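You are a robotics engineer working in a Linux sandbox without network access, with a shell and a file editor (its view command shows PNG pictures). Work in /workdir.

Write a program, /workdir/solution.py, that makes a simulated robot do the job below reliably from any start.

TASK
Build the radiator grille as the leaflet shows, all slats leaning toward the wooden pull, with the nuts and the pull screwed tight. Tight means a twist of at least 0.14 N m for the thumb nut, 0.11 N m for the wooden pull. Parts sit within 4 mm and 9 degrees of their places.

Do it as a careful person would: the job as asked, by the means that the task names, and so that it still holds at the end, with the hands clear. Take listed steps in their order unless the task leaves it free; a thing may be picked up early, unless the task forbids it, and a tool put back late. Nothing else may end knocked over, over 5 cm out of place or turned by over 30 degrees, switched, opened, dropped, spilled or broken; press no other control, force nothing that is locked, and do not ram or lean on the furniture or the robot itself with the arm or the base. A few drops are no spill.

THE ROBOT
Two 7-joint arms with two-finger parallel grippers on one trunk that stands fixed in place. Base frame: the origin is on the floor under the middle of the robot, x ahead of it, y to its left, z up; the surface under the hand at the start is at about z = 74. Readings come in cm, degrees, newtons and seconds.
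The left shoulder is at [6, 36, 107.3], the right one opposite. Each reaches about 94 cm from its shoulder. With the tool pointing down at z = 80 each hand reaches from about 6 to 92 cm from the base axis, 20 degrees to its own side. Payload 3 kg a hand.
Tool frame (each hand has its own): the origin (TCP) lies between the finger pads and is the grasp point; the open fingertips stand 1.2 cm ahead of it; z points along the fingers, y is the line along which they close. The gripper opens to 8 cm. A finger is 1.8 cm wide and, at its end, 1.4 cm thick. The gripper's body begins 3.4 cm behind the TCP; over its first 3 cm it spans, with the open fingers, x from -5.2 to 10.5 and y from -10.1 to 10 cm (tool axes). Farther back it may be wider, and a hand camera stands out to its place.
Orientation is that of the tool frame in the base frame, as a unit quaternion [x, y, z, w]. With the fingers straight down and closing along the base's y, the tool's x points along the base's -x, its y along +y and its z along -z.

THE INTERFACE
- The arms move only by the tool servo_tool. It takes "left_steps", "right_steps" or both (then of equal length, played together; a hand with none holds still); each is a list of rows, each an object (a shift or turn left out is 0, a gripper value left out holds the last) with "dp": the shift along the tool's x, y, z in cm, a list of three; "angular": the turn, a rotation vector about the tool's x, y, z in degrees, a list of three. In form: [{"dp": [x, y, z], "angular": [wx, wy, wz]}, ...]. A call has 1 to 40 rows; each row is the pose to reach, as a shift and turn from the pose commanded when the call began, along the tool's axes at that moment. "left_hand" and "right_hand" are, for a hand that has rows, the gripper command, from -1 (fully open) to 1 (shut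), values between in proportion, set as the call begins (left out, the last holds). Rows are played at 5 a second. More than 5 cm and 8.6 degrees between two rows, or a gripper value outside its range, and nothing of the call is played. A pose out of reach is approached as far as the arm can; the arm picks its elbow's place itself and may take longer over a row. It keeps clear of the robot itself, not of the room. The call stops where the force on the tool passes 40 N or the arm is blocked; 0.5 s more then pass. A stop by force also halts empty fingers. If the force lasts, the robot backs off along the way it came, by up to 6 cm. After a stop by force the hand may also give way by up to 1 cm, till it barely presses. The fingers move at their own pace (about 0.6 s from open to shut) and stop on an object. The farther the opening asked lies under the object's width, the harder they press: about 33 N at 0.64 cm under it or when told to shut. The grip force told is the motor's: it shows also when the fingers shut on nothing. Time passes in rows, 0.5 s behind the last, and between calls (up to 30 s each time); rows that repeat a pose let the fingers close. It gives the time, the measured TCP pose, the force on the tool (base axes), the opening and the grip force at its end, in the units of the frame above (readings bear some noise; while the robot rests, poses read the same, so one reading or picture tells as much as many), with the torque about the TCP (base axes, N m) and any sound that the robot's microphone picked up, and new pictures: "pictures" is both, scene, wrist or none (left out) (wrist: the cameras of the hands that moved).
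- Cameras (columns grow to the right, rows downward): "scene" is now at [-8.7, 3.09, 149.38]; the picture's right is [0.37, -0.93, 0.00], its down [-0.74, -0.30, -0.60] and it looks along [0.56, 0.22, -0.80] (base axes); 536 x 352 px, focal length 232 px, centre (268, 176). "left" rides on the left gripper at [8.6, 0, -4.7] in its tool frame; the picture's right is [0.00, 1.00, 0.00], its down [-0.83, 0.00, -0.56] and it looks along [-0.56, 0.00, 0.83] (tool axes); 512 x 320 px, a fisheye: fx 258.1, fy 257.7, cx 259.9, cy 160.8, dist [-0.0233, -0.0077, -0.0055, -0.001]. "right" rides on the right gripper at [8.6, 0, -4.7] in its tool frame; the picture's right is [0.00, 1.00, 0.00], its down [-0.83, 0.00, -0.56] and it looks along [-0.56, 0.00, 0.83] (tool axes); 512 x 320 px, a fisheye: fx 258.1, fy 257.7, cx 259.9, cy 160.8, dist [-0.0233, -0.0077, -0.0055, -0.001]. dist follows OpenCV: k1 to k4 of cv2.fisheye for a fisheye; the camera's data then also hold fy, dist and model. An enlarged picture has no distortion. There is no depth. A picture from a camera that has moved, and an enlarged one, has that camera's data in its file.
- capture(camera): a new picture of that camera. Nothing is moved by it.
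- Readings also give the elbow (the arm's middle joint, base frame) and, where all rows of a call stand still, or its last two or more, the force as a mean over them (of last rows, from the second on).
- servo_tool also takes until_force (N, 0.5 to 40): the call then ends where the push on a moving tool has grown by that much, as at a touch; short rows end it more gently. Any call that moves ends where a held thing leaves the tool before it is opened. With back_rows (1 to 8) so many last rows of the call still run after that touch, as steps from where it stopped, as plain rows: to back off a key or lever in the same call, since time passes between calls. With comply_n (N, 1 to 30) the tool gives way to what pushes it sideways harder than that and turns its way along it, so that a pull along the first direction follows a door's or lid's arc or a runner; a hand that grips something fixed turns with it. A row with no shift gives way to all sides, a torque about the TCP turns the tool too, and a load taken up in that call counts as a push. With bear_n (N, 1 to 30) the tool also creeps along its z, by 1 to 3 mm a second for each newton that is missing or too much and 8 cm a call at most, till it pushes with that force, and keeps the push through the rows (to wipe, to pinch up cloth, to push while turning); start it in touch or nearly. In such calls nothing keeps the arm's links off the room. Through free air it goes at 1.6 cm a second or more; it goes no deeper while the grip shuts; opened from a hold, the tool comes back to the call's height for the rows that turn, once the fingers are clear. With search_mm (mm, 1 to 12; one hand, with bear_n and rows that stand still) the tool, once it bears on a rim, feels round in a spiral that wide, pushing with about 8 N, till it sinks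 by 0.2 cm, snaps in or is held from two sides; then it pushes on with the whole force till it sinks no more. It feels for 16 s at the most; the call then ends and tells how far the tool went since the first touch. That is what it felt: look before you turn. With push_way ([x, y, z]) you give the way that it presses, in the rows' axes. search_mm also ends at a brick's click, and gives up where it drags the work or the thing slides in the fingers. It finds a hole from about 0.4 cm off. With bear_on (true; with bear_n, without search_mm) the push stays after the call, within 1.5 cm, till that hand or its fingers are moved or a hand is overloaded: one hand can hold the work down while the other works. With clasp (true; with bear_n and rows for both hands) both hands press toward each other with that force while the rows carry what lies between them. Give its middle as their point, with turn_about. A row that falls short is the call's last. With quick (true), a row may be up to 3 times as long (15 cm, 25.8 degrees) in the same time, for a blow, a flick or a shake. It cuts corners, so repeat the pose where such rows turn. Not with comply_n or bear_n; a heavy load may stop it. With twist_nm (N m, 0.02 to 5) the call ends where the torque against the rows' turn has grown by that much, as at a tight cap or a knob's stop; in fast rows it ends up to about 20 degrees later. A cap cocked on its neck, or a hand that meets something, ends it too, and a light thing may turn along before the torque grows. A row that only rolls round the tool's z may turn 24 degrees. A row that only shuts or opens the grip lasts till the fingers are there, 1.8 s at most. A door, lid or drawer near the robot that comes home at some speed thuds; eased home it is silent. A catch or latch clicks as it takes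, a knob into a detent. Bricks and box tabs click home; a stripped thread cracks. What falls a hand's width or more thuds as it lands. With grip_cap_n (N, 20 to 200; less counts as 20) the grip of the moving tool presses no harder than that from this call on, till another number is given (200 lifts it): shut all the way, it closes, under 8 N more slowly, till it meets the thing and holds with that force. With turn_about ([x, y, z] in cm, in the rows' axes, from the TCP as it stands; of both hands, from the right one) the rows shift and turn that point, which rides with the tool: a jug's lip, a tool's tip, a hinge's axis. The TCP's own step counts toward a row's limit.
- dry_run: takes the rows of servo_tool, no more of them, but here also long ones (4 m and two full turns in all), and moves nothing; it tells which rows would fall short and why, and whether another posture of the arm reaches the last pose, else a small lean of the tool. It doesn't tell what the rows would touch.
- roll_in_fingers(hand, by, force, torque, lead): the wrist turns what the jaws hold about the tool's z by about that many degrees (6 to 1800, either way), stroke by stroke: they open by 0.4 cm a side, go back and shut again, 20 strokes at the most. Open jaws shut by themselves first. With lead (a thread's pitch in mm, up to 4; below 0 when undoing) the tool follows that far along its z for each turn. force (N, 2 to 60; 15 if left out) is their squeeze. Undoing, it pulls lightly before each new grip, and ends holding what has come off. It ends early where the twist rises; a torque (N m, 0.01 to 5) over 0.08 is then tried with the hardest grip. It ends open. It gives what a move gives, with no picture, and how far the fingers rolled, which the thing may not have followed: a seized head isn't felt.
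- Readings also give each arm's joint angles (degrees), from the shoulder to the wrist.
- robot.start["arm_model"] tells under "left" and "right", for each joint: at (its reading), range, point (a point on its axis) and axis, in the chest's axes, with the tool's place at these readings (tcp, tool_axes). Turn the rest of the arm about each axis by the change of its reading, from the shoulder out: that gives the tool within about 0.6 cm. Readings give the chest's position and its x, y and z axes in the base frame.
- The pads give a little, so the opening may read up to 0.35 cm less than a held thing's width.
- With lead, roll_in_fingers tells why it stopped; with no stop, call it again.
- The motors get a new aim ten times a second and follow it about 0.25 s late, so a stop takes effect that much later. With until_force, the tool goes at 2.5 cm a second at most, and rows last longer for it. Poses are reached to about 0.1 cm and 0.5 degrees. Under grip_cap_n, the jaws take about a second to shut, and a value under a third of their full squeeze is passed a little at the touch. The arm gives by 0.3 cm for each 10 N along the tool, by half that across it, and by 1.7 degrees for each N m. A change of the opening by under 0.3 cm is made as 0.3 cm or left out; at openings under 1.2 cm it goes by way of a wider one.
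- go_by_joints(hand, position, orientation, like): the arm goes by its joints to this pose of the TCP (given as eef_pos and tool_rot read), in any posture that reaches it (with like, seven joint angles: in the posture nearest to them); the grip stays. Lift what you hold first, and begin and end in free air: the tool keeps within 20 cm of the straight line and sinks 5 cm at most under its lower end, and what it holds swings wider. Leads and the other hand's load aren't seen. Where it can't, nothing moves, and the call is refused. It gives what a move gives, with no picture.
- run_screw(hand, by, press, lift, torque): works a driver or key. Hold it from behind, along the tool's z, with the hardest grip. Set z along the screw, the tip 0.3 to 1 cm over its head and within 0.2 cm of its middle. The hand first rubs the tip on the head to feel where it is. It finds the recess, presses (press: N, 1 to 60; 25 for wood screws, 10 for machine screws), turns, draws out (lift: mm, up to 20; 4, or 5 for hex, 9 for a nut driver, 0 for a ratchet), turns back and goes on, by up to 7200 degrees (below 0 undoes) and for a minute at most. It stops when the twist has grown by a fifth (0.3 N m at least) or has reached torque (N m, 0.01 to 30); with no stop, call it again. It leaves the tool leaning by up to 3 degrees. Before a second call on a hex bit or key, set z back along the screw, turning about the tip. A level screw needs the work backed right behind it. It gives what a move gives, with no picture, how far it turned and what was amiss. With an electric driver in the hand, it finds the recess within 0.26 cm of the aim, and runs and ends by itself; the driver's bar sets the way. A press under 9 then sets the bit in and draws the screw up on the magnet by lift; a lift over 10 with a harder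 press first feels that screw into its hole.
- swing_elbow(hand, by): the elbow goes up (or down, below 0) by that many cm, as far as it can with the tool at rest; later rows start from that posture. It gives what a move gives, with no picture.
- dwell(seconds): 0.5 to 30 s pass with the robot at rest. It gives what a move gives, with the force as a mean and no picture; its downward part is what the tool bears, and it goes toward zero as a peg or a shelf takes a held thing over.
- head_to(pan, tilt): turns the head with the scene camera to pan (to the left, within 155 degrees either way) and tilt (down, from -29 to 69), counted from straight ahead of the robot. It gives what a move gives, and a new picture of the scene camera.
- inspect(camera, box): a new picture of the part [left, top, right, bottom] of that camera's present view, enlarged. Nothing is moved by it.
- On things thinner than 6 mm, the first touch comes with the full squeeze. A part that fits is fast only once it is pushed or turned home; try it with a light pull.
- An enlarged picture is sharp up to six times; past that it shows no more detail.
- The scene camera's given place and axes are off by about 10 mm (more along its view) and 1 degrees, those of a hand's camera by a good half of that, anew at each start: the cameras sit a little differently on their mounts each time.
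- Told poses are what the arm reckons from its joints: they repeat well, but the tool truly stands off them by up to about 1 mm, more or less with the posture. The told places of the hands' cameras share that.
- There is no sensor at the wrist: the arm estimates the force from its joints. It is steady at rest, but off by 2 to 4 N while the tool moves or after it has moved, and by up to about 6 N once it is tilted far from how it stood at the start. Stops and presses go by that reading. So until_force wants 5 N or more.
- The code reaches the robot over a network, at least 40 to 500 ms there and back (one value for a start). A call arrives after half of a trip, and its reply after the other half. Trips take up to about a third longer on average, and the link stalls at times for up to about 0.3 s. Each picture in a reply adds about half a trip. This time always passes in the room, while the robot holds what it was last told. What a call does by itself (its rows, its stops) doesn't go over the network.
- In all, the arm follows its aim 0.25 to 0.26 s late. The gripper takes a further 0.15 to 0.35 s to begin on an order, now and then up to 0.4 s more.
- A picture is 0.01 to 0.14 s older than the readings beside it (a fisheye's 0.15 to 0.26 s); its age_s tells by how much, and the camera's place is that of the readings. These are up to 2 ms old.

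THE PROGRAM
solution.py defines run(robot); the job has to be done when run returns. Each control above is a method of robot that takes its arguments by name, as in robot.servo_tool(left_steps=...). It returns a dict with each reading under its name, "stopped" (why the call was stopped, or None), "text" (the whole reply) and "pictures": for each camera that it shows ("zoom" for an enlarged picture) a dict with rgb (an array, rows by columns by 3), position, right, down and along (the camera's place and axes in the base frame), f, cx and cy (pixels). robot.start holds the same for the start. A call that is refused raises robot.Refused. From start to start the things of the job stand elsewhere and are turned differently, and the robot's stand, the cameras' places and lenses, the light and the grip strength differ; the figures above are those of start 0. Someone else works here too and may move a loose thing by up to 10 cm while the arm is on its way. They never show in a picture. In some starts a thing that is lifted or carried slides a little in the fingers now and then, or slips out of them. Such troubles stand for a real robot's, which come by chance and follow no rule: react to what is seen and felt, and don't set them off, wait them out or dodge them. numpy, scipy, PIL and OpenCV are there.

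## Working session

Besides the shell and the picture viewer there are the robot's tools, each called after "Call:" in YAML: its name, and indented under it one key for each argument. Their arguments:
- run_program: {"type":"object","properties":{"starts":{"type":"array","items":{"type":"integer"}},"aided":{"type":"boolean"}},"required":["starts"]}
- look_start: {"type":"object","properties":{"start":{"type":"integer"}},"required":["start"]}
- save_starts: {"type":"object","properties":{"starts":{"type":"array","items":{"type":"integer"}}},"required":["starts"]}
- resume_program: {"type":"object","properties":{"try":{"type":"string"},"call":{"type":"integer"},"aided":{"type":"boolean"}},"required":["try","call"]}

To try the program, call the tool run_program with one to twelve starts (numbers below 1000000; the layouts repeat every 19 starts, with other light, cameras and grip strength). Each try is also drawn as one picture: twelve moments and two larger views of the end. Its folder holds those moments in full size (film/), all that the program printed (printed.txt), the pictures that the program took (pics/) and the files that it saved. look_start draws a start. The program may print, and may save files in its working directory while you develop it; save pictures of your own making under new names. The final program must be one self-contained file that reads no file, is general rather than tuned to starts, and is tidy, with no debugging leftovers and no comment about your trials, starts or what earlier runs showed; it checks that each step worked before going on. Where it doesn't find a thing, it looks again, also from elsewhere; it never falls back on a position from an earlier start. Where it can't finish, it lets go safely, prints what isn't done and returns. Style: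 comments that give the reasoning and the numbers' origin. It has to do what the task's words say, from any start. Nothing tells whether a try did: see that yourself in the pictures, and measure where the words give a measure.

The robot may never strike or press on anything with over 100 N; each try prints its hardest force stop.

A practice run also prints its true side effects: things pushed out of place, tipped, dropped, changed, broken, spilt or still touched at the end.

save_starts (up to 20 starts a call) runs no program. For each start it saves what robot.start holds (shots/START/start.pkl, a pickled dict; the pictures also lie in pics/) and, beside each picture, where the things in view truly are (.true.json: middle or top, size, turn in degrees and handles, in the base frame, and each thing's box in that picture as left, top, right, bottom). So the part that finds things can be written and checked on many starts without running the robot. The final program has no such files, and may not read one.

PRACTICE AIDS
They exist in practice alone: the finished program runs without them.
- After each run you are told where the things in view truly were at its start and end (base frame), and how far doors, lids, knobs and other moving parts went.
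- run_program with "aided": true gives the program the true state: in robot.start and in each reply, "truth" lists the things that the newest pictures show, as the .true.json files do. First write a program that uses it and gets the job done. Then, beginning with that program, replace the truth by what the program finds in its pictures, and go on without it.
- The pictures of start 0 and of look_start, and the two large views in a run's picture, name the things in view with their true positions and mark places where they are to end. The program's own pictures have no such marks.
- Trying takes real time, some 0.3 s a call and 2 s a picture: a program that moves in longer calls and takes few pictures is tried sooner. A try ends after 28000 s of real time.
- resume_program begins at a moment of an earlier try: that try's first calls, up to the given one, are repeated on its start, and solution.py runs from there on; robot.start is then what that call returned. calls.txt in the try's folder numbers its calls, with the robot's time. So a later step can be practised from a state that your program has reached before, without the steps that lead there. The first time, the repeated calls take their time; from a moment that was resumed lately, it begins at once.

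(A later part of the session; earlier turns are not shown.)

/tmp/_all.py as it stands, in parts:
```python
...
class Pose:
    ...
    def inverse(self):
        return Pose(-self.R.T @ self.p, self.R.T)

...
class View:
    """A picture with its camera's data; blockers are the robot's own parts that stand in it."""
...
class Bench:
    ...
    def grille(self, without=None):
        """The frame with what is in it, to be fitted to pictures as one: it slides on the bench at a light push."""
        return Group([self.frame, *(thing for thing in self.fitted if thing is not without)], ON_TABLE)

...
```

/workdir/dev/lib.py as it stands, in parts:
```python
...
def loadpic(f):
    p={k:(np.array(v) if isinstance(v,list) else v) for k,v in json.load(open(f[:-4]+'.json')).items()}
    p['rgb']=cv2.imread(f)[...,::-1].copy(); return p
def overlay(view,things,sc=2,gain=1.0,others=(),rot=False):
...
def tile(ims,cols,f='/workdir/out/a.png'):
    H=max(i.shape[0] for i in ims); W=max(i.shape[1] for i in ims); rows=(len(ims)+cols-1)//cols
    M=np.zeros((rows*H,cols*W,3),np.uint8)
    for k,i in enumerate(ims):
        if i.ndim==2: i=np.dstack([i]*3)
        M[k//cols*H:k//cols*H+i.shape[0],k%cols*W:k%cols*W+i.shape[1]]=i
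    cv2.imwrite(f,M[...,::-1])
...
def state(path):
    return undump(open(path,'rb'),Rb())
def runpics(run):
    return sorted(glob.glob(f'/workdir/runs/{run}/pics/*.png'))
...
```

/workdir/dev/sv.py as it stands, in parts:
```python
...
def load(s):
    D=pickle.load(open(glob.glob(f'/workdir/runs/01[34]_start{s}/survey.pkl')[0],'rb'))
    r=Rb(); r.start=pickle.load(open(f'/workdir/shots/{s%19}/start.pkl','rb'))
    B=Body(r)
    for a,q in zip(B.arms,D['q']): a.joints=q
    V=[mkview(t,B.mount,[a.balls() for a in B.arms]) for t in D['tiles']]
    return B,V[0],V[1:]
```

View /workdir/out/a.png

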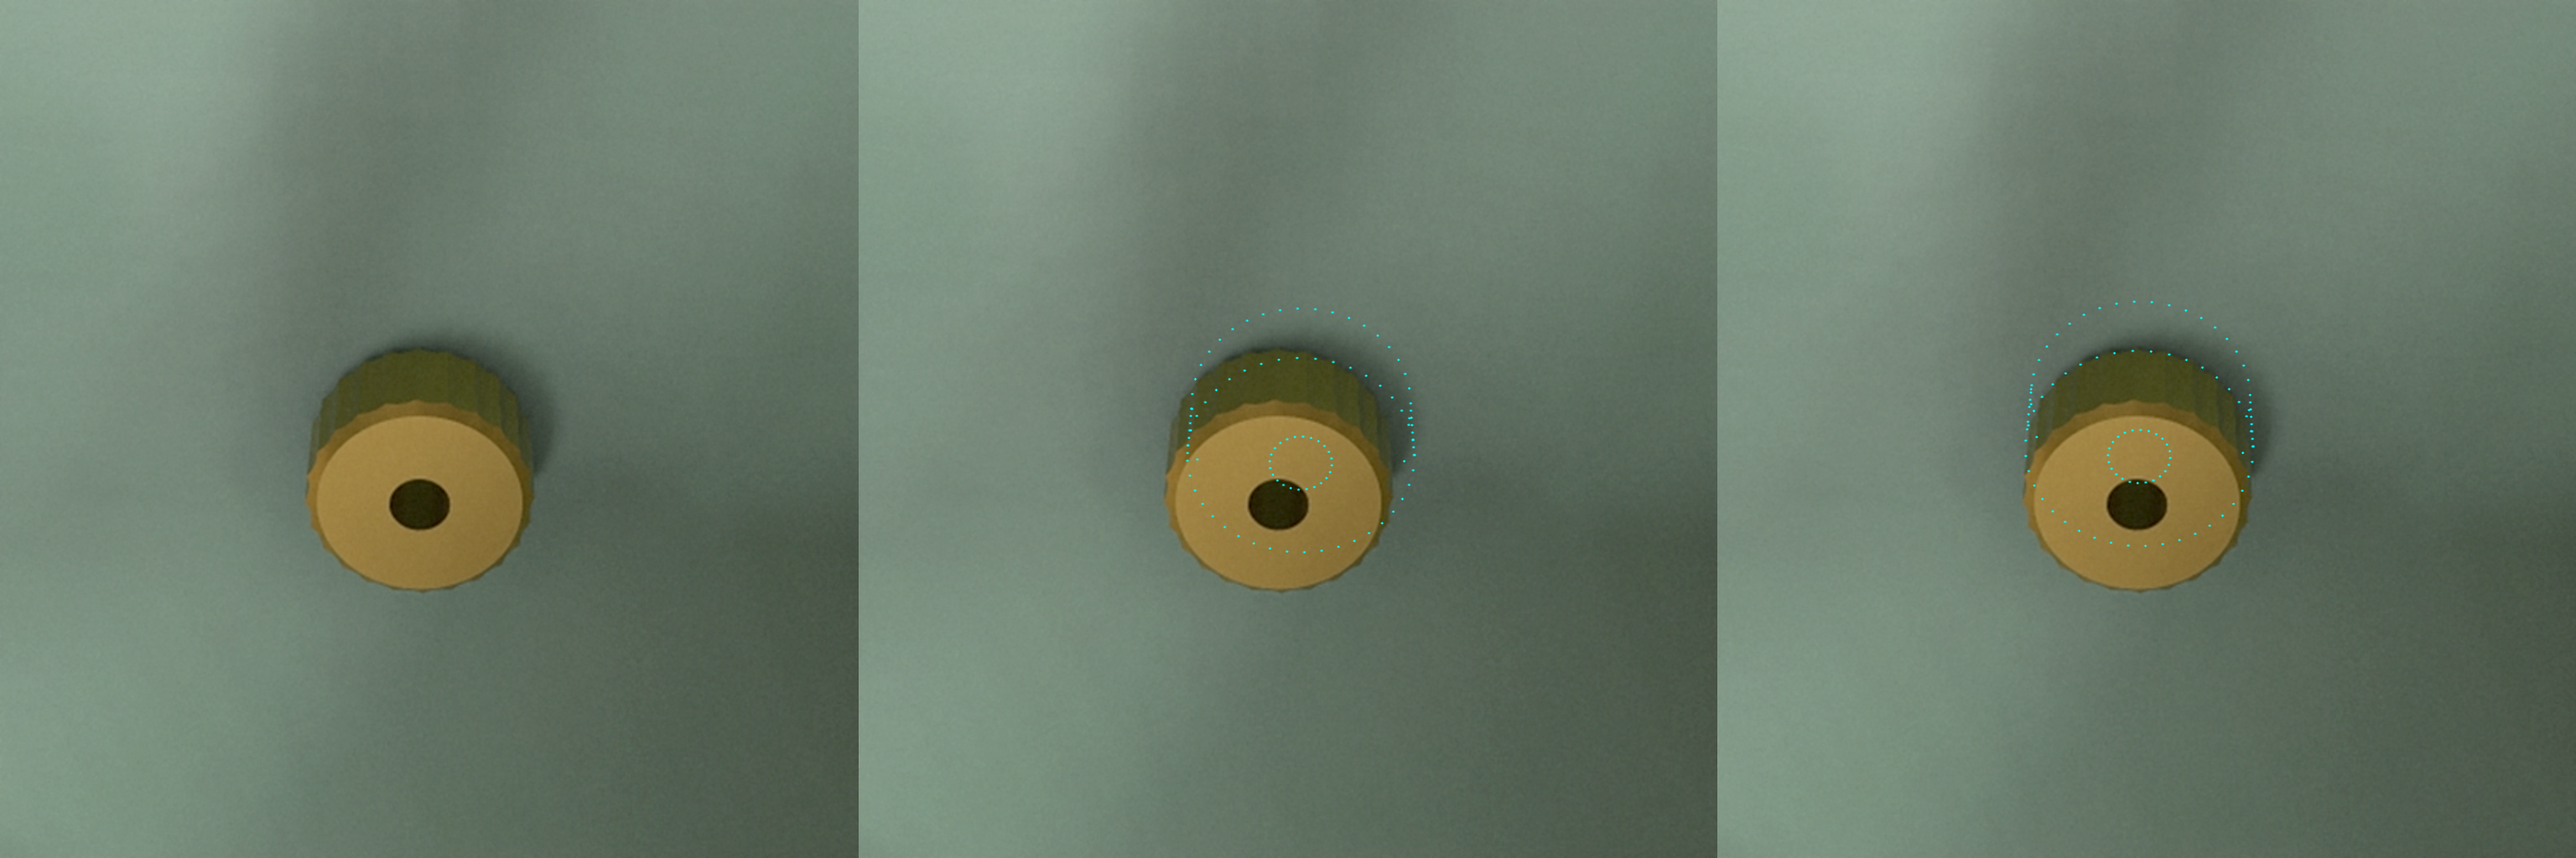

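```bash
cd /workdir/runs; for s in 46 48; do echo "=== $s"; grep -n -B7 -A6 "TROUBLE" 026_start$s/log.txt | cut -c1-200 | grep -v "^--" | head -$([ $s = 46 ] && echo 22 || echo 150); done
```

```text
=== 46
51-  load 0.99 0.8 frame moved [-0.01 -0.  ] -0.03 slid [-0.04 -0.13 -0.05] [-0.    1.04 -0.31]
52-  early 0.1 short 0.21
53-  confirm 0.87 [-0.07 -0.   -0.05] 0.24
54-choose left slat [47.56 42.4  74.6 ] -102 place [53.75 13.29 76.1 ] -178 cost 3.27
55-  sight 0.97 [47.57 42.54 74.6 ] 78.1 moved [0.14 0.24]
56-  sight 0.98 [47.58 42.6  74.6 ] 78.0 moved [0.07 0.1 ]
57-   [go_by_joints 277s] heard: thud | stopped (left hand): the held thing left the tool; the commanded pose is now the measured one
58:TROUBLE 276.8 stopped (left hand): the held thing left the tool; the commanded pose is now the measured one
59-survey: grille 0.94 [53.86  9.98 74.  ] -87.89
60-slat []
61-slat []
62-slat []
63-slat []
64-slat []
86-  confirm 0.94 [-0.04 -0.01 -0.02] 0.17
87-choose left slat [32.9 45.6 74.6] 78 place [54.06  5.43 76.1 ] -178 cost 13.72
88-  sight 1.0 [32.81 45.64 74.6 ] -101.9 moved [0.1  0.26]
89-  sight 0.97 [32.81 45.62 74.6 ] -101.91 moved [0.02 0.01]
90-  load 0.97 0.72 frame moved [-0.07 -0.16] 0.09 slid [ 0.01  0.04 -0.12] [-0.03 -0.   -0.22]
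91-  early 0.8 short 0.06
92-  confirm 0.91 [-0.18 -0.02 -0.06] 0.95
93:TROUBLE 456.7 no hand can get at the slat
=== 48
18-  ends [-0.77 -0.81] [-2.6  0.1 -1.6]
19-  short 0.05 [-0.9 -0.4 -2.9]
20-  confirm 0.81 [ 0.04 -0.04  0.13] 0.56
21-choose right rail [39.51 10.06 74.  ] -88 place [63.81 11.92 75.4 ] -81 cost 3.05
22-  sight 0.92 [39.49 10.08 74.  ] -87.58 moved [0.03 0.04]
23-  sight 0.95 [39.52 10.07 74.  ] -87.64 moved [0.03 0.06]
24-   [servo_tool 121s] stopped in row 4 (right hand): the held thing left the tool; the commanded pose is now the measured one
25:TROUBLE 120.7 stopped in row 4 (right hand): the held thing left the tool; the commanded pose is now the measured one
26-survey: grille 0.92 [56.48 10.8  74.  ] -80.74
27-rail [([39.5, 10.0], -87, 0.84)]
28-choose right rail [39.52  9.99 74.  ] -87 place [63.79 11.99 75.4 ] -81 cost 3.05
29-  sight 0.91 [39.51 10.   74.  ] -87.33 moved [0.02 0.01]
30-  sight 0.94 [39.54 10.01 74.  ] -87.35 moved [0.03 0.01]
31-  load 0.88 0.85 frame moved [ 0.15 -0.04] 0.19 slid [ 0.05 -0.11 -0.01] [0.   0.21 0.06]
95-  sight 0.95 [46.35 42.76 74.6 ] 95.2 moved [0.02 0.09]
96-  load 0.9 0.78 frame moved [-0.25 -0.09] -0.23 slid [ 0.12 -0.05 -0.18] [ 0.   -1.   -0.03]
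97-  early 0.3 short 0.04
98-  confirm 0.85 [-0.14 -0.02  0.01] 0.69
99-choose left slat [43.37 42.71 74.6 ] -85 place [58.32 -1.9  76.1 ] 9 cost 5.75
100-  sight 0.98 [43.37 42.48 74.6 ] 95.29 moved [0.24 0.04]
101-  sight 0.98 [43.36 42.5  74.6 ] 95.14 moved [0.03 0.15]
102:TROUBLE 528.1 go_by_joints was refused: it found no way there; nothing moved
103-set down slat [42.  0. 74.] 90.0 cost 2.08
104-survey: grille 0.82 [56.52 10.61 74.  ] -80.52
105-choose left slat [41.99  0.12 74.  ] 90 place [58.56 -1.59 76.1 ] 9 cost 2.81
106-  sight 1.0 [41.84  0.02 74.  ] -89.64 moved [0.18 0.01]
107-  sight 1.0 [41.84  0.01 74.  ] -89.65 moved [0.01 0.01]
108-  load 1.0 0.72 frame moved [-0.01 -0.25] 0.02 slid [-0.1  -0.15 -0.14] [ 0.    0.23 -0.28]
143-  load 1.0 0.75 frame moved [ 0.07 -0.01] 0.44 slid [ 0.   -0.02  0.  ] [0.   0.04 0.12]
144-  load 0.97 1 frame moved [0. 0.] 0.0 slid [ 0.    0.01 -0.12] [ 0.   -0.77 -0.03]
145-  ends [-0.41 -0.92] [-2.2 -0.5  0.4]
146-   [servo_tool 699s] stopped in row 4 (left hand): the force on the tool changed by as much as was asked; the commanded pose now lies on the row's line, as far along as the tool got
147-  short 0.66 [-2.6 -0.2 -0.7]
148-  short 0.28 [-4.6  0.7  3.9]
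149-  confirm 0.89 [-0.07  0.05  0.8 ] 2.69
150:TROUBLE 709.8 the strip doesn't sit in its place
151-survey: grille 0.78 [56.58 10.6  74.  ] -80.68
152-pull [([57.1, -26.7], -138, 0.77)]
153-choose left strip [63.91 11.89 79.2 ] 100 place [63.88 11.79 78.4 ] 99 cost 1.53
154-  sight 0.84 [63.9  11.89 79.2 ] -80.26 moved [0.   0.02]
155-  sight 0.92 [63.88 11.87 79.2 ] -80.25 moved [0.03 0.01]
156-  load 1.0 0.7 frame moved [ 0.12 -0.  ] 0.31 slid [ 0.06 -0.17  0.1 ] [0.   0.4  0.15]
157-  load 1.0 1 frame moved [0. 0.] 0.0 slid [-0.05  0.02 -0.13] [ 0.   -0.62 -0.17]
158-  ends [-0.41 -0.81] [-0.6 -0.4 -1.2]
159-  short 0.22 [-1.8 -0.4  3. ]
160-  confirm 0.98 [0.04 0.06 0.72] 2.34
161:TROUBLE 750.3 the strip doesn't sit in its place
162-survey: grille 0.79 [56.56 10.59 74.  ] -80.66
163-choose left strip [63.98 11.74 79.12] 100 place [63.87 11.8  78.4 ] 99 cost 1.53
164-  sight 0.85 [64.01 11.76 79.12] -80.23 moved [0.04 0.02]
165-  sight 0.95 [63.99 11.77 79.12] -80.25 moved [0.03 0.02]
166-  load 1.0 0.66 frame moved [ 0.1  -0.03] 0.16 slid [-0.03 -0.08 -0.01] [ 0.   -0.09 -0.24]
167-  load 0.98 1 frame moved [0. 0.] 0.0 slid [-0.    0.01 -0.13] [ 0.   -0.47 -0.1 ]
168-  ends [-0.54 -0.82] [-1.1  0.5  0.2]
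169-   [servo_tool 785s] stopped in row 5 (left hand): the force on the tool changed by as much as was asked; the commanded pose now lies on the row's line, as far along as the tool got
170-  short 0.61 [-0.7  0.6  0.1]
171-  short 0.23 [-2.   0.6  4.1]
172-  confirm 0.93 [0.03 0.05 0.88] 2.74
173:TROUBLE 795.8 the strip doesn't sit in its place
174-survey: grille 0.79 [56.64 10.61 74.  ] -80.91
175-choose left strip [63.97 11.74 79.28] 99 place [63.95 11.78 78.4 ] 99 cost 1.53
176-  sight 0.8 [64.01 11.72 79.28] -80.49 moved [0.04 0.08]
177-  sight 0.91 [63.97 11.72 79.28] -80.49 moved [0.04 0.01]
178-  load 1.0 0.71 frame moved [ 0.08 -0.04] 0.18 slid [ 0.   -0.23  0.23] [0.   0.7  0.34]
179-   [servo_tool 827s] stopped in row 8 (left hand): the force on the tool changed by as much as was asked; the commanded pose now lies on the row's line, as far along as the tool got
182-  load 1.0 0.72 frame moved [-0.05 -0.01] -0.29 slid [0.08 0.05 0.15] [-0.    0.96 -0.06]
183-  load 0.98 1 frame moved [0. 0.] 0.0 slid [-0.03 -0.06 -0.11] [ 0.   -0.7  -0.06]
184-  ends [-0.39 -0.85] [-1.8  0.5 -0.6]
185-   [servo_tool 839s] stopped in row 4 (left hand): the force on the tool changed by as much as was asked; the commanded pose now lies on the row's line, as far along as the tool got
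186-  short 0.68 [-1.8  0.4 -0.6]
187-  short 0.27 [-2.3  0.3  3.7]
188-  confirm 0.91 [0.05 0.05 0.7 ] 2.29
189:TROUBLE 850.5 the strip doesn't sit in its place
190-survey: grille 0.79 [56.65 10.56 74.  ] -80.96
191-choose left strip [63.99 11.65 79.1 ] 99 place [63.96 11.73 78.4 ] 99 cost 1.53
192-  sight 0.81 [64.   11.63 79.1 ] -80.52 moved [0.03 0.06]
193-  sight 0.94 [63.97 11.64 79.1 ] -80.53 moved [0.03 0.01]
194-  load 1.0 0.67 frame moved [ 0.12 -0.04] 0.14 slid [ 0.01 -0.13  0.07] [0.   0.2  0.12]
195-   [servo_tool 882s] stopped in row 9 (left hand): the force on the tool changed by as much as was asked; the commanded pose now lies on the row's line, as far along as the tool got
201-   [servo_tool 894s] stopped in row 5 (left hand): the force on the tool changed by as much as was asked; the commanded pose now lies on the row's line, as far along as the tool got
202-  short 0.36 [-0.3  1.7 -1.5]
203-  confirm 0.93 [ 0.08  0.01 -0.11] 0.2
204-choose left nut [ 48.09 -24.85  74.  ] -4 place [61.41 27.66 79.2 ] 99 cost 0.64
205-  sight 0.99 [ 47.94 -24.9   74.  ] 176.6 moved [0.16 0.18]
206-  sight 0.99 [ 47.88 -24.84  74.  ] 176.61 moved [0.08 0.  ]
207-   [servo_tool 916s] heard: thud | stopped in row 7 (left hand): the held thing left the tool; the commanded pose is now the measured one
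208:TROUBLE 916.3 stopped in row 7 (left hand): the held thing left the tool; the commanded pose is now the measured one
209-survey: grille 0.84 [56.66 10.56 74.  ] -80.96
210-nut [([48.2, -24.7], 4, 0.8)]
211-choose left nut [ 47.6  -31.05  74.  ] 91 place [61.42 27.72 79.2 ] 99 cost 0.65
212-  sight 1.0 [ 47.32 -31.07  74.  ] -87.7 moved [0.28 1.12]
213-  sight 0.96 [ 47.29 -31.05  74.  ] -87.7 moved [0.03 0.  ]
214-  load 0.95 0.72 frame moved [-0.06 -0.02] -0.09 slid [-0.11 -0.13  0.06] [0.   0.21 0.  ]
215-   [servo_tool 959s] stopped in row 11 (left hand): the force on the tool changed by as much as was asked; the commanded pose now lies on the row's line, as far along as the tool got
216-  short -0.05 [-0.6  0.8 -0.6]
217-  confirm 0.77 [-0.31 -0.04  0.3 ] 4.96
218:TROUBLE 964.3 the nut doesn't sit in its place
219-survey: grille 0.84 [56.66 10.58 74.  ] -80.95
220-choose left nut [61.1  27.87 80.08] -111 place [51.9  -6.58 79.2 ] 99 cost 1.21
221-  sight 0.69 [61.29 27.51 80.08] 73.12 moved [0.41 4.09]
222-  sight 0.67 [61.33 27.5  80.08] 73.12 moved [0.04 0.  ]
223-   [go_by_joints 992s] stopped (left hand): the held thing left the tool; the commanded pose is now the measured one
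224:TROUBLE 992.1 stopped (left hand): the held thing left the tool; the commanded pose is now the measured one
225-survey: grille 0.81 [56.59 10.59 74.  ] -80.68
226-nut [([68.1, 24.9], 3, 0.87)]
227-choose left nut [ 48.15 -24.67  74.  ] -56 place [61.27 27.78 79.2 ] 99 cost 0.64
228-  sight 0.98 [ 47.98 -24.79  74.  ] 123.71 moved [0.21 0.01]
229-  sight 0.95 [ 47.98 -24.74  74.  ] 123.71 moved [0.06 0.  ]
230-  load 0.93 0.71 frame moved [-0.07  0.  ] -0.09 slid [ 0.01 -0.08  0.07] [ 0.01  0.06 -0.  ]
249-  confirm 0.91 [-0.04 -0.01  0.01] 0.18
250-  turns 5.91 stroke 170.0 1224.0
251-   [roll_in_fingers 1308s] fingers rolled: 170.0 | strokes: 2
252-   [roll_in_fingers 1320s] fingers rolled: 170.0 | strokes: 2
253-   [roll_in_fingers 1342s] fingers rolled: 170.0 | strokes: 3
254-   [roll_in_fingers 1365s] fingers rolled: 170.0 | strokes: 4
255-   [servo_tool 1367s] right hand out of reach, approached as far as the arm can: row 5 (row 5: joint 7 at its end (1 is at the shoulder); short by 0.0 cm and 14.0 degrees)
256:TROUBLE 1367.4 out of reach
257-survey: grille 0.83 [56.64 10.43 74.  ] -80.58
258-  turns 1.18 stroke 170.0 1390.9
259-   [roll_in_fingers 1404s] fingers rolled: 170.0 | strokes: 2
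260-   [roll_in_fingers 1426s] fingers rolled: 170.0 | strokes: 3
261-   [roll_in_fingers 1466s] fingers rolled: 170.0 | strokes: 6
262-   [roll_in_fingers 1479s] fingers rolled: 170.0 | strokes: 2
278-   [roll_in_fingers 1658s] fingers rolled: 170.0 | strokes: 2
279-   [roll_in_fingers 1680s] fingers rolled: 170.0 | strokes: 3
280-   [roll_in_fingers 1711s] fingers rolled: 170.0 | strokes: 5
281-   [roll_in_fingers 1750s] fingers rolled: 151.0 | strokes: 6 | stopped: the twist at the wrist rose to the torque asked for
282-  confirm 0.94 [-0.18  0.03 -0.03] 0.38
283-choose left nut [68.12 24.73 74.  ] 33 place [52.32 -7.16 79.2 ] 100 cost 1.85
284-  sight 0.0 [68.09 24.98 74.  ] -146.65 moved [0.25 0.  ]
285:TROUBLE 1764.3 the nut isn't where it was seen
286-survey: grille 0.83 [56.88 10.08 74.  ] -80.48
287-nut [([68.3, 24.4], 4, 0.95)]
288-choose left nut [68.34 24.39 74.  ] 34 place [52.26 -7.12 79.2 ] 100 cost 2.1
289-  sight 0.0 [68.38 24.83 74.  ] -146.49 moved [0.44 0.04]
290:TROUBLE 1782.7 the nut isn't where it was seen
291-survey: grille 0.83 [56.87 10.08 74.  ] -80.48
292-nut [([68.3, 24.4], 8, 0.95)]
293-choose left nut [68.34 24.38 74.  ] 8 place [52.26 -7.12 79.2 ] 100 cost 2.47
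294-  sight 0.02 [68.47 24.47 74.  ] -171.89 moved [0.15 0.06]
295:TROUBLE 1801.7 the nut isn't where it was seen
296-survey: grille 0.83 [56.88 10.08 74.  ] -80.48
297-nut [([68.3, 24.4], 11, 0.95)]
298-choose left nut [68.34 24.38 74.  ] 11 place [52.26 -7.12 79.2 ] 100 cost 2.44
299-  sight 0.01 [68.57 24.48 74.  ] -169.05 moved [0.25 0.  ]
300:TROUBLE 1820.9 the nut isn't where it was seen
301-survey: grille 0.83 [56.88 10.08 74.  ] -80.48
302-nut [([68.3, 24.4], -1, 0.93)]
303-choose left nut [68.34 24.37 74.  ] 29 place [52.26 -7.12 79.2 ] 100 cost 2.03
304-  sight 0.0 [68.5  24.71 74.  ] -150.47 moved [0.37 0.04]
```

```bash
cd /workdir/dev; ./r <<'E'
ims=[]
for run in ('026_start46','026_start48'):
    fs=runpics(run)
    zs=[f for f in fs if 'zoom' in f and loadpic(f)['position'][2]>140]
    print(run,[os.path.basename(f) for f in fs[-16:]])
fs=runpics('026_start48')
ims=[cv2.imread(f)[...,::-1] for f in fs[-2:]]
F=state('/workdir/runs/026_start48/'+sorted(os.listdir('/workdir/runs/026_start48'))[-2]) if 0 else None
fs=runpics('026_start46')
zs=[f for f in fs if 'zoom' in f and loadpic(f)['position'][2]>140]
ims+=[cv2.imread(f)[...,::-1] for f in (zs[-3],zs[-1])]
tile([(255*(i/255.)**0.7).astype(np.uint8) for i in ims],2)
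E
```

```text
026_start46 ['469_right.png', '472_right.png', '475_right.png', '478_right.png', '482_zoom.png', '483_zoom.png', '484_zoom.png', '485_zoom.png', '488_left.png', '491_left.png', '494_left.png', '497_left.png', '501_right.png', '504_right.png', '508_right.png', '511_right.png']
026_start48 ['745_zoom.png', '805_zoom.png', '810_zoom.png', '814_right.png', '820_right.png', '829_zoom.png', '890_right.png', '896_zoom.png', '897_zoom.png', '898_zoom.png', '899_zoom.png', '925_zoom.png', '930_zoom.png', '933_right.png', '940_right.png', '949_zoom.png']
```

View /workdir/out/a.png

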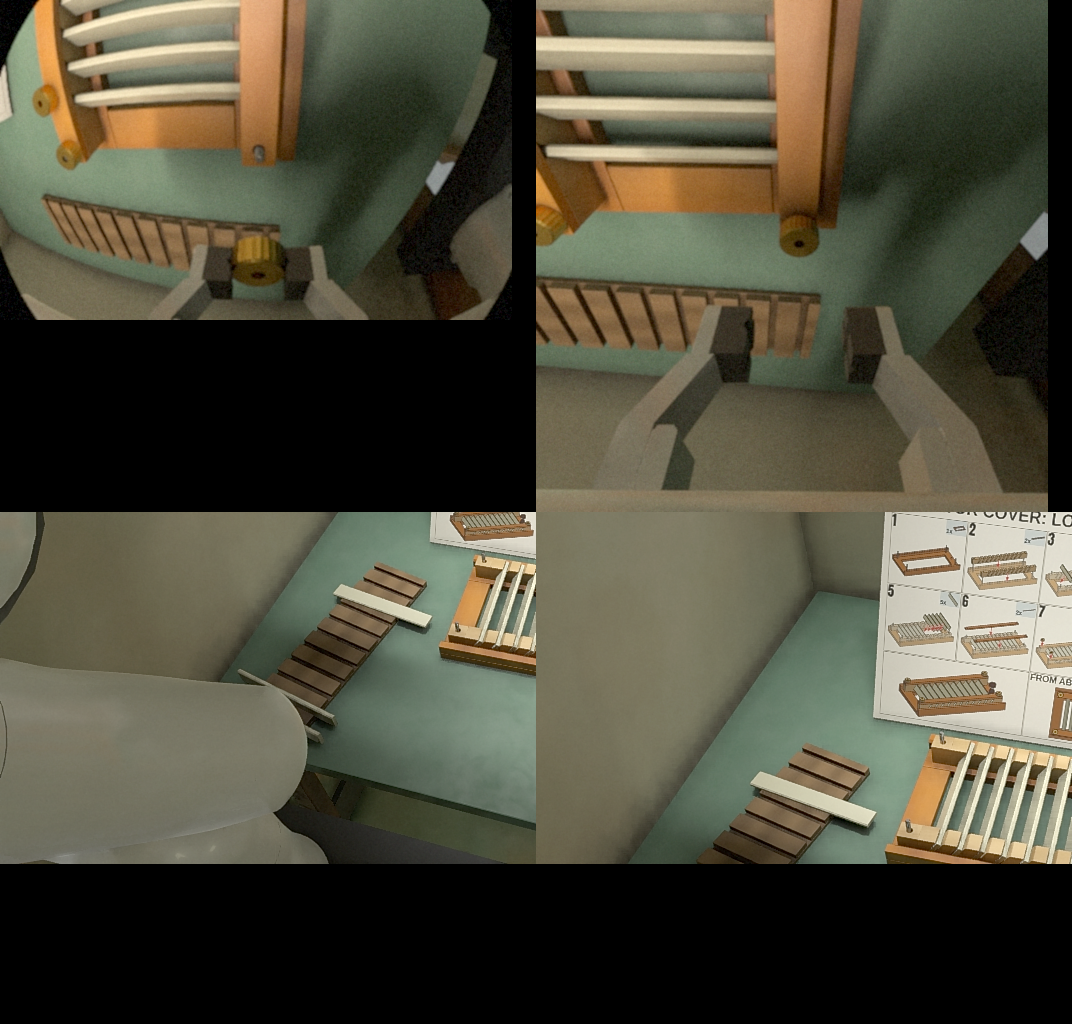

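```bash
cd /workdir/runs; echo "=== 39"; grep -n -B5 -A2 "TROUBLE" 026_start39/log.txt | cut -c1-230 | grep -v "^--" | head -70; echo "=== 47"; grep -n "" 026_start47/log.txt | sed -n '/choose.*strip/,$p' | cut -c1-170 | head -60; grep -n "40 N\|passed" 026_start47/log.txt 026_start39/log.txt | cut -c1-260
```

```text
=== 39
34-  confirm 0.76 [-0.13 -0.02 -0.03] 2.97
35-choose left slat [70.23 47.87 74.6 ] 88 place [61.01 27.39 76.1 ] -4 cost 4.01
36-  sight 0.75 [69.96 47.95 74.6 ] -91.55 moved [0.28 0.05]
37-  sight 0.82 [69.97 47.99 74.6 ] -91.59 moved [0.05 0.05]
38-   [servo_tool 203s] stopped in row 8 (left hand): the force on the tool passed its limit at 40 N (the readings are from after the stop); the commanded pose is now the measured one
39:TROUBLE 203.2 the fingers met something on the way down to the slat
40-survey: grille 0.92 [59.99 16.38 74.  ] -94.37
41-choose left slat [55.37 48.36 74.6 ] -92 place [60.84 27.39 76.1 ] -4 cost 4.36
56-  load 0.98 0.85 frame moved [ 0.01 -0.02] -0.01 slid [ 0.02  0.05 -0.35] [-0.03 -0.61 -0.31]
57-  early 0.4 short 0.06
58-  confirm 0.91 [-0.04 -0.   -0.04] 0.9
59-choose left slat [49.37 48.51 74.6 ] -92 place [60.4  19.63 76.1 ] -4 cost 5.18
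60-  sight 0.45 [49.3  48.59 74.6 ] 89.11 moved [0.11 0.72]
61:TROUBLE 339.1 the slat isn't where it was seen
62-survey: grille 0.91 [60.   16.39 74.  ] -94.45
63-slat []
89-  confirm 0.91 [-0.1   0.03 -0.04] 0.93
90-choose left slat [69.83 47.98 74.6 ] -92 place [59.51  9.29 76.1 ] 175 cost 6.99
91-  sight 0.56 [70.   48.04 74.6 ] 85.53 moved [0.18 2.91]
92-  sight 0.56 [70.19 47.97 74.6 ] 86.29 moved [0.2  0.76]
93-   [servo_tool 521s] stopped in row 7 (left hand): the force on the tool changed by as much as was asked; the commanded pose now lies on the row's line, as far along as the tool got
94:TROUBLE 521.3 the fingers met something on the way down to the slat
95-survey: grille 0.9 [59.99 16.42 74.  ] -94.57
96-choose left slat [70.27 47.98 74.6 ] 85 place [59.42  9.27 76.1 ] 175 cost 4.7
97-  sight 0.65 [70.22 47.87 74.6 ] -91.42 moved [0.12 3.15]
98-  sight 0.8 [70.29 47.83 74.6 ] -91.46 moved [0.08 0.04]
99-   [servo_tool 547s] stopped in row 8 (left hand): the force on the tool changed by as much as was asked; the commanded pose now lies on the row's line, as far along as the tool got
100:TROUBLE 547.1 the fingers met something on the way down to the slat
101-survey: grille 0.9 [59.99 16.42 74.  ] -94.58
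102-choose left slat [70.5  47.93 74.6 ] -91 place [59.42  9.28 76.1 ] 175 cost 2.37
109-  sight 0.87 [67.52 47.94 74.6 ] -91.35 moved [0.26 0.67]
110-  sight 0.87 [67.51 47.92 74.6 ] -91.41 moved [0.02 0.06]
111-  load 0.85 0.82 frame moved [-0.01 -0.01] -0.06 slid [ 0.06 -0.12 -0.11] [ 0.03  0.11 -0.19]
112-  early 0.2 short 0.05
113-  confirm 0.82 [ 0.42 -0.5   0.77] 3.87
114:TROUBLE 629.6 the slat doesn't sit in its place
115-survey: grille 0.91 [59.99 16.41 74.  ] -94.54
116-choose left slat [58.8   6.23 76.88] 178 place [59.22  6.67 76.1 ] 175 cost 2.71
124-  early 0.1 short 1.21
125-  load 0.93 0.86 frame moved [ 0.04 -0.02] -0.02 slid [-0.1   0.02  0.14] [ 0.05 -1.02 -0.13]
126-   [servo_tool 682s] stopped in row 15 (left hand): the force on the tool changed by as much as was asked; the commanded pose now lies on the row's line, as far along as the tool got
127-  early 0.1 short 0.71
128-  load 0.98 0.86 frame moved [-0.01 -0.05] 0.04 slid [-0.15 -0.02  0.21] [ 0.05 -2.69 -0.1 ]
129:TROUBLE 685.0 the slat stays 0.7 cm short of its place
130-set down slat [45.  3. 74.] 90.0 cost 2.89
131-survey: grille 0.93 [60.   16.36 74.  ] -94.33
221-  confirm 0.91 [ 0. -0. -0.] 0.23
222-somehow left pull [ 50.59 -26.15  75.1 ] tool z [-0.  0. -1.] width 2.2 then True cost 0.08
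223-  sight 0.99 [ 50.5 -26.5  75.1] -8.73 moved [0.37 1.77]
224-  sight 0.86 [ 50.46 -26.47  75.1 ] -8.76 moved [0.05 0.03]
225-   [servo_tool 1715s] stopped in row 7 (left hand): the force on the tool changed by as much as was asked; the commanded pose now lies on the row's line, as far along as the tool got
226:TROUBLE 1715.4 the fingers met something on the way down to the pull
227-survey: grille 0.87 [59.86 15.49 74.  ] -94.68
228-somehow left pull [ 50.47 -26.53  75.1 ] tool z [ 0.  0. -1.] width 2.2 then True cost 0.08
=== 47
117:choose left strip [47.58 -2.37 75.2 ] -10 place [60.65 22.53 78.4 ] 91 cost 0.81
118:  sight 0.98 [47.61 -2.37 75.2 ] 170.04 moved [0.03 0.05]
119:  sight 1.0 [47.62 -2.32 75.2 ] 170.07 moved [0.06 0.04]
120:  load 0.99 0.83 frame moved [0.02 0.23] -0.02 slid [-0.09 -0.    0.05] [-0.   -0.04  0.01]
121:  load 1.0 1 frame moved [0. 0.] 0.0 slid [ 0.03 -0.    0.07] [ 0.    0.56 -0.08]
122:  ends [-1.02 -0.68] [ 0.3  1.1 -1.1]
123:   [servo_tool 572s] stopped in row 5 (left hand): the force on the tool changed by as much as was asked; the commanded pose now lies on the row's line, as far along 
124:  short 0.31 [ 0.7  0.3 -0.9]
125:  confirm 0.97 [ 0.07 -0.    0.14] 0.68
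126:choose left strip [46.66 -7.72 75.2 ] -10 place [45.84 22.56 78.4 ] 91 cost 1.3
127:  sight 0.97 [46.67 -7.7  75.2 ] 170.02 moved [0.03 0.01]
128:  sight 1.0 [46.72 -7.61 75.2 ] 170.03 moved [0.1  0.01]
129:  load 0.99 0.73 frame moved [0.28 0.02] -0.16 slid [-0.16 -0.02  0.1 ] [-0.    0.11 -0.26]
130:   [servo_tool 598s] stopped in row 8 (left hand): the force on the tool changed by as much as was asked; the commanded pose now lies on the row's line, as far along 
131:  load 1.0 1 frame moved [0. 0.] 0.0 slid [0.03 0.03 0.03] [-0.    0.2   0.01]
132:  ends [-0.1   0.02] [-0.1  0.2  0.9]
133:  load 0.97 0.73 frame moved [0.13 0.04] 0.23 slid [-0.01 -0.01 -0.01] [0.   0.07 0.01]
134:   [servo_tool 606s] stopped in row 8 (left hand): the force on the tool changed by as much as was asked; the commanded pose now lies on the row's line, as far along 
135:  load 0.99 1 frame moved [0. 0.] 0.0 slid [-0.01 -0.04  0.03] [0.   0.21 0.13]
136:  ends [-0.05  0.01] [-0.8  1.7  1.7]
137:  load 1.0 0.76 frame moved [0.01 0.01] 0.08 slid [-0.02  0.04  0.05] [-0.    0.09  0.01]
138:   [servo_tool 614s] stopped in row 8 (left hand): the force on the tool changed by as much as was asked; the commanded pose now lies on the row's line, as far along 
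139:  load 0.96 1 frame moved [0. 0.] 0.0 slid [-0.    0.   -0.06] [ 0.   -0.1  -0.06]
140:  ends [-0.07  0.02] [ 0.1  0.9 -1.3]
141:  load 1.0 0.76 frame moved [ 0.04 -0.  ] -0.18 slid [-0.   -0.03  0.04] [0.   0.11 0.02]
142:   [servo_tool 622s] stopped in row 8 (left hand): the force on the tool changed by as much as was asked; the commanded pose now lies on the row's line, as far along 
143:  load 0.99 1 frame moved [0. 0.] 0.0 slid [ 0.03 -0.03  0.02] [0.   0.23 0.14]
144:  ends [-0.04  0.01] [1.7 0.4 0.8]
145:  load 1.0 0.71 frame moved [-0.08 -0.04] -0.38 slid [-0.01 -0.    0.04] [-0.    0.03  0.  ]
146:   [servo_tool 630s] stopped in row 8 (left hand): the force on the tool changed by as much as was asked; the commanded pose now lies on the row's line, as far along 
147:  load 0.94 1 frame moved [0. 0.] 0.0 slid [ 0.01  0.01 -0.07] [-0.   -0.04  0.01]
148:  ends [-0.01  0.04] [ 0.4  0.5 -0.8]
149:  load 1.0 0.77 frame moved [0.09 0.03] 0.28 slid [-0.02  0.02  0.05] [-0.    0.05 -0.01]
150:   [servo_tool 638s] stopped in row 8 (left hand): the force on the tool changed by as much as was asked; the commanded pose now lies on the row's line, as far along 
151:  load 0.97 1 frame moved [0. 0.] 0.0 slid [-0.01 -0.04 -0.1 ] [ 0.   -0.37  0.05]
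152:  ends [ 0.13 -0.  ] [ 2.2  0.5 -0.5]
153:  load 1.0 0.65 frame moved [-0.08 -0.09] -0.7 slid [0.02 0.   0.09] [ 0.    0.39 -0.  ]
154:   [servo_tool 646s] stopped in row 9 (left hand): the force on the tool changed by as much as was asked; the commanded pose now lies on the row's line, as far along 
155:  load 1.0 1 frame moved [0. 0.] 0.0 slid [0.04 0.05 0.27] [ 0.    1.51 -0.13]
156:  ends [-1.09 -0.02] [ 1.1 -0.3  0.4]
157:  load 1.0 0.74 frame moved [-0.01  0.06] 0.61 slid [-0.02 -0.03  0.04] [0.   0.18 0.13]
158:TROUBLE 650.3 the strip doesn't go onto its studs
159:set down strip [30.  0. 74.] 90.0 cost 4.61
160:survey: grille 0.88 [53.2  22.57 74.  ] -89.05
161:choose left strip [30.13 -0.09 74.  ] -90 place [45.8  22.44 78.4 ] 91 cost 2.83
162:  sight 1.0 [30.08 -0.1  74.  ] 90.0 moved [0.05 0.04]
163:  sight 0.98 [30.15 -0.09 74.  ] 90.01 moved [0.08 0.01]
164:  load 1.0 0.72 frame moved [0.31 0.1 ] -0.4 slid [-0.07  0.03  0.05] [-0.    0.19 -0.09]
165:   [servo_tool 701s] stopped in row 7 (left hand): the force on the tool changed by as much as was asked; the commanded pose now lies on the row's line, as far along 
166:  load 1.0 1 frame moved [0. 0.] 0.0 slid [-0.05  0.    0.  ] [-0.   -0.06 -0.  ]
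167:  ends [-0.08 -0.  ] [-0.3  0.3  0.1]
168:  load 0.99 0.77 frame moved [0.08 0.05] 0.14 slid [ 0.03 -0.02  0.05] [0.   0.15 0.03]
169:   [servo_tool 709s] stopped in row 8 (left hand): the force on the tool changed by as much as was asked; the commanded pose now lies on the row's line, as far along 
170:  load 0.97 1 frame moved [0. 0.] 0.0 slid [-0.01 -0.03 -0.06] [ 0.   -0.1  -0.01]
171:  ends [-0.04  0.01] [1.4 0.8 0.4]
172:  load 1.0 0.73 frame moved [0.06 0.02] 0.3 slid [-0.    0.03  0.03] [-0.    0.13  0.  ]
173:   [servo_tool 716s] stopped in row 8 (left hand): the force on the tool changed by as much as was asked; the commanded pose now lies on the row's line, as far along 
174:  load 0.97 1 frame moved [0. 0.] 0.0 slid [ 0.   -0.01 -0.03] [ 0.   -0.1   0.06]
175:  ends [-0.03 -0.01] [ 0.4 -0.1 -0.8]
176:  load 0.99 0.77 frame moved [ 0.02 -0.02] -0.26 slid [-0.02  0.    0.02] [ 0.    0.05 -0.07]
026_start47/log.txt:321:   [servo_tool 1142s] stopped in row 7 (left hand): the force on the tool passed its limit at 40 N (the readings are from after the stop); the commanded pose is now the measured one
026_start39/log.txt:38:   [servo_tool 203s] stopped in row 8 (left hand): the force on the tool passed its limit at 40 N (the readings are from after the stop); the commanded pose is now the measured one
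```

```bash
cd /workdir/dev; cat >> lib.py <<'E'
def runpics(run):
    return sorted(glob.glob(f'/workdir/runs/{run}/pics/*.png'),key=lambda f:int(os.path.basename(f).split('_')[0]))
def calls(run):
    return [l.split() for l in open(f'/workdir/runs/{run}/calls.txt') if l[0].isdigit()]
def picat(run,t0,t1):
    """pictures taken between two clock times: (time, file)"""
    C=[c for c in calls(run) if c[3] in('inspect','capture','head_to')]
    fs=[f for f in runpics(run) if not os.path.basename(f).startswith('000')]
    return [(float(c[1]),f) for c,f in zip(C,fs) if t0<=float(c[1])<=t1]
def pk(run,pre='t'):
    return sorted(glob.glob(f'/workdir/runs/{run}/{pre}[0-9]*.pkl'),key=lambda f:int(os.path.basename(f)[1:-4]))
E
head -5 /workdir/runs/026_start47/calls.txt; head -8 /workdir/runs/026_start47/log.txt | cut -c1-200; ./r <<'E'
run='026_start47'
print(len([c for c in calls(run) if c[3] in('inspect','capture','head_to')]),len(runpics(run)))
P=picat(run,590,652); print([(t,os.path.basename(f)) for t,f in P])
F=state(pk(run)[0]); B=F.bench; a=F.body.left
ims=[]
for t,f in (P[-3],P[-2]):
    V=View(loadpic(f),a.mount)
    tool=V.told@a.told_camera.inverse()
    a.load.pose=tool@a.hold
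    ims+=[overlay(V,[],2),overlay(V,[a.load,*B.grille().things],2)]
tile(ims,2)
E
```

```text
1 1.9 s go_by_joints
2 3.5 s go_by_joints
3 4.7 s head_to
4 5.9 s dwell
5 6.0 s inspect
room 25.5 71.75 [(array([ 73.09, -47.96]), -1), (array([75.14, 32.67]), -3)]
left 5 share 0.96 mount [-0.17 -0.54  0.24] [-0.49 -0.19  0.63] frame [53.18 22.53 74.  ] 90.85
stud redness [0.45 0.12]
right 5 share 0.95 mount [-0.44 -0.42  0.29] [ 0.15  0.07 -0.08] frame [53.2  22.64 74.  ] -89.13
stud redness [0.11 0.49]
scene share 0.99 [ 0.97 -0.81  1.32] [-0.56  0.49 -1.1 ]
room 26.25 68.0 [(array([ 74.97, -49.02]), 0), (array([74.51, 30.41]), -1)]
strip [([46.7, -7.7], 170, 0.98), ([47.6, -2.4], 170, 0.98)]
218 221
[(594.4, '436_left.png'), (599.7, '440_left.png'), (602.7, '443_left.png'), (607.5, '447_left.png'), (610.5, '450_left.png'), (615.4, '454_left.png'), (618.5, '457_left.png'), (623.4, '461_left.png'), (626.5, '465_left.png'), (631.2, '469_left.png'), (634.3, '472_left.png'), (639.2, '476_left.png'), (642.3, '479_left.png'), (647.5, '483_left.png'), (650.5, '486_left.png'), (651.0, '487_left.png')]
```

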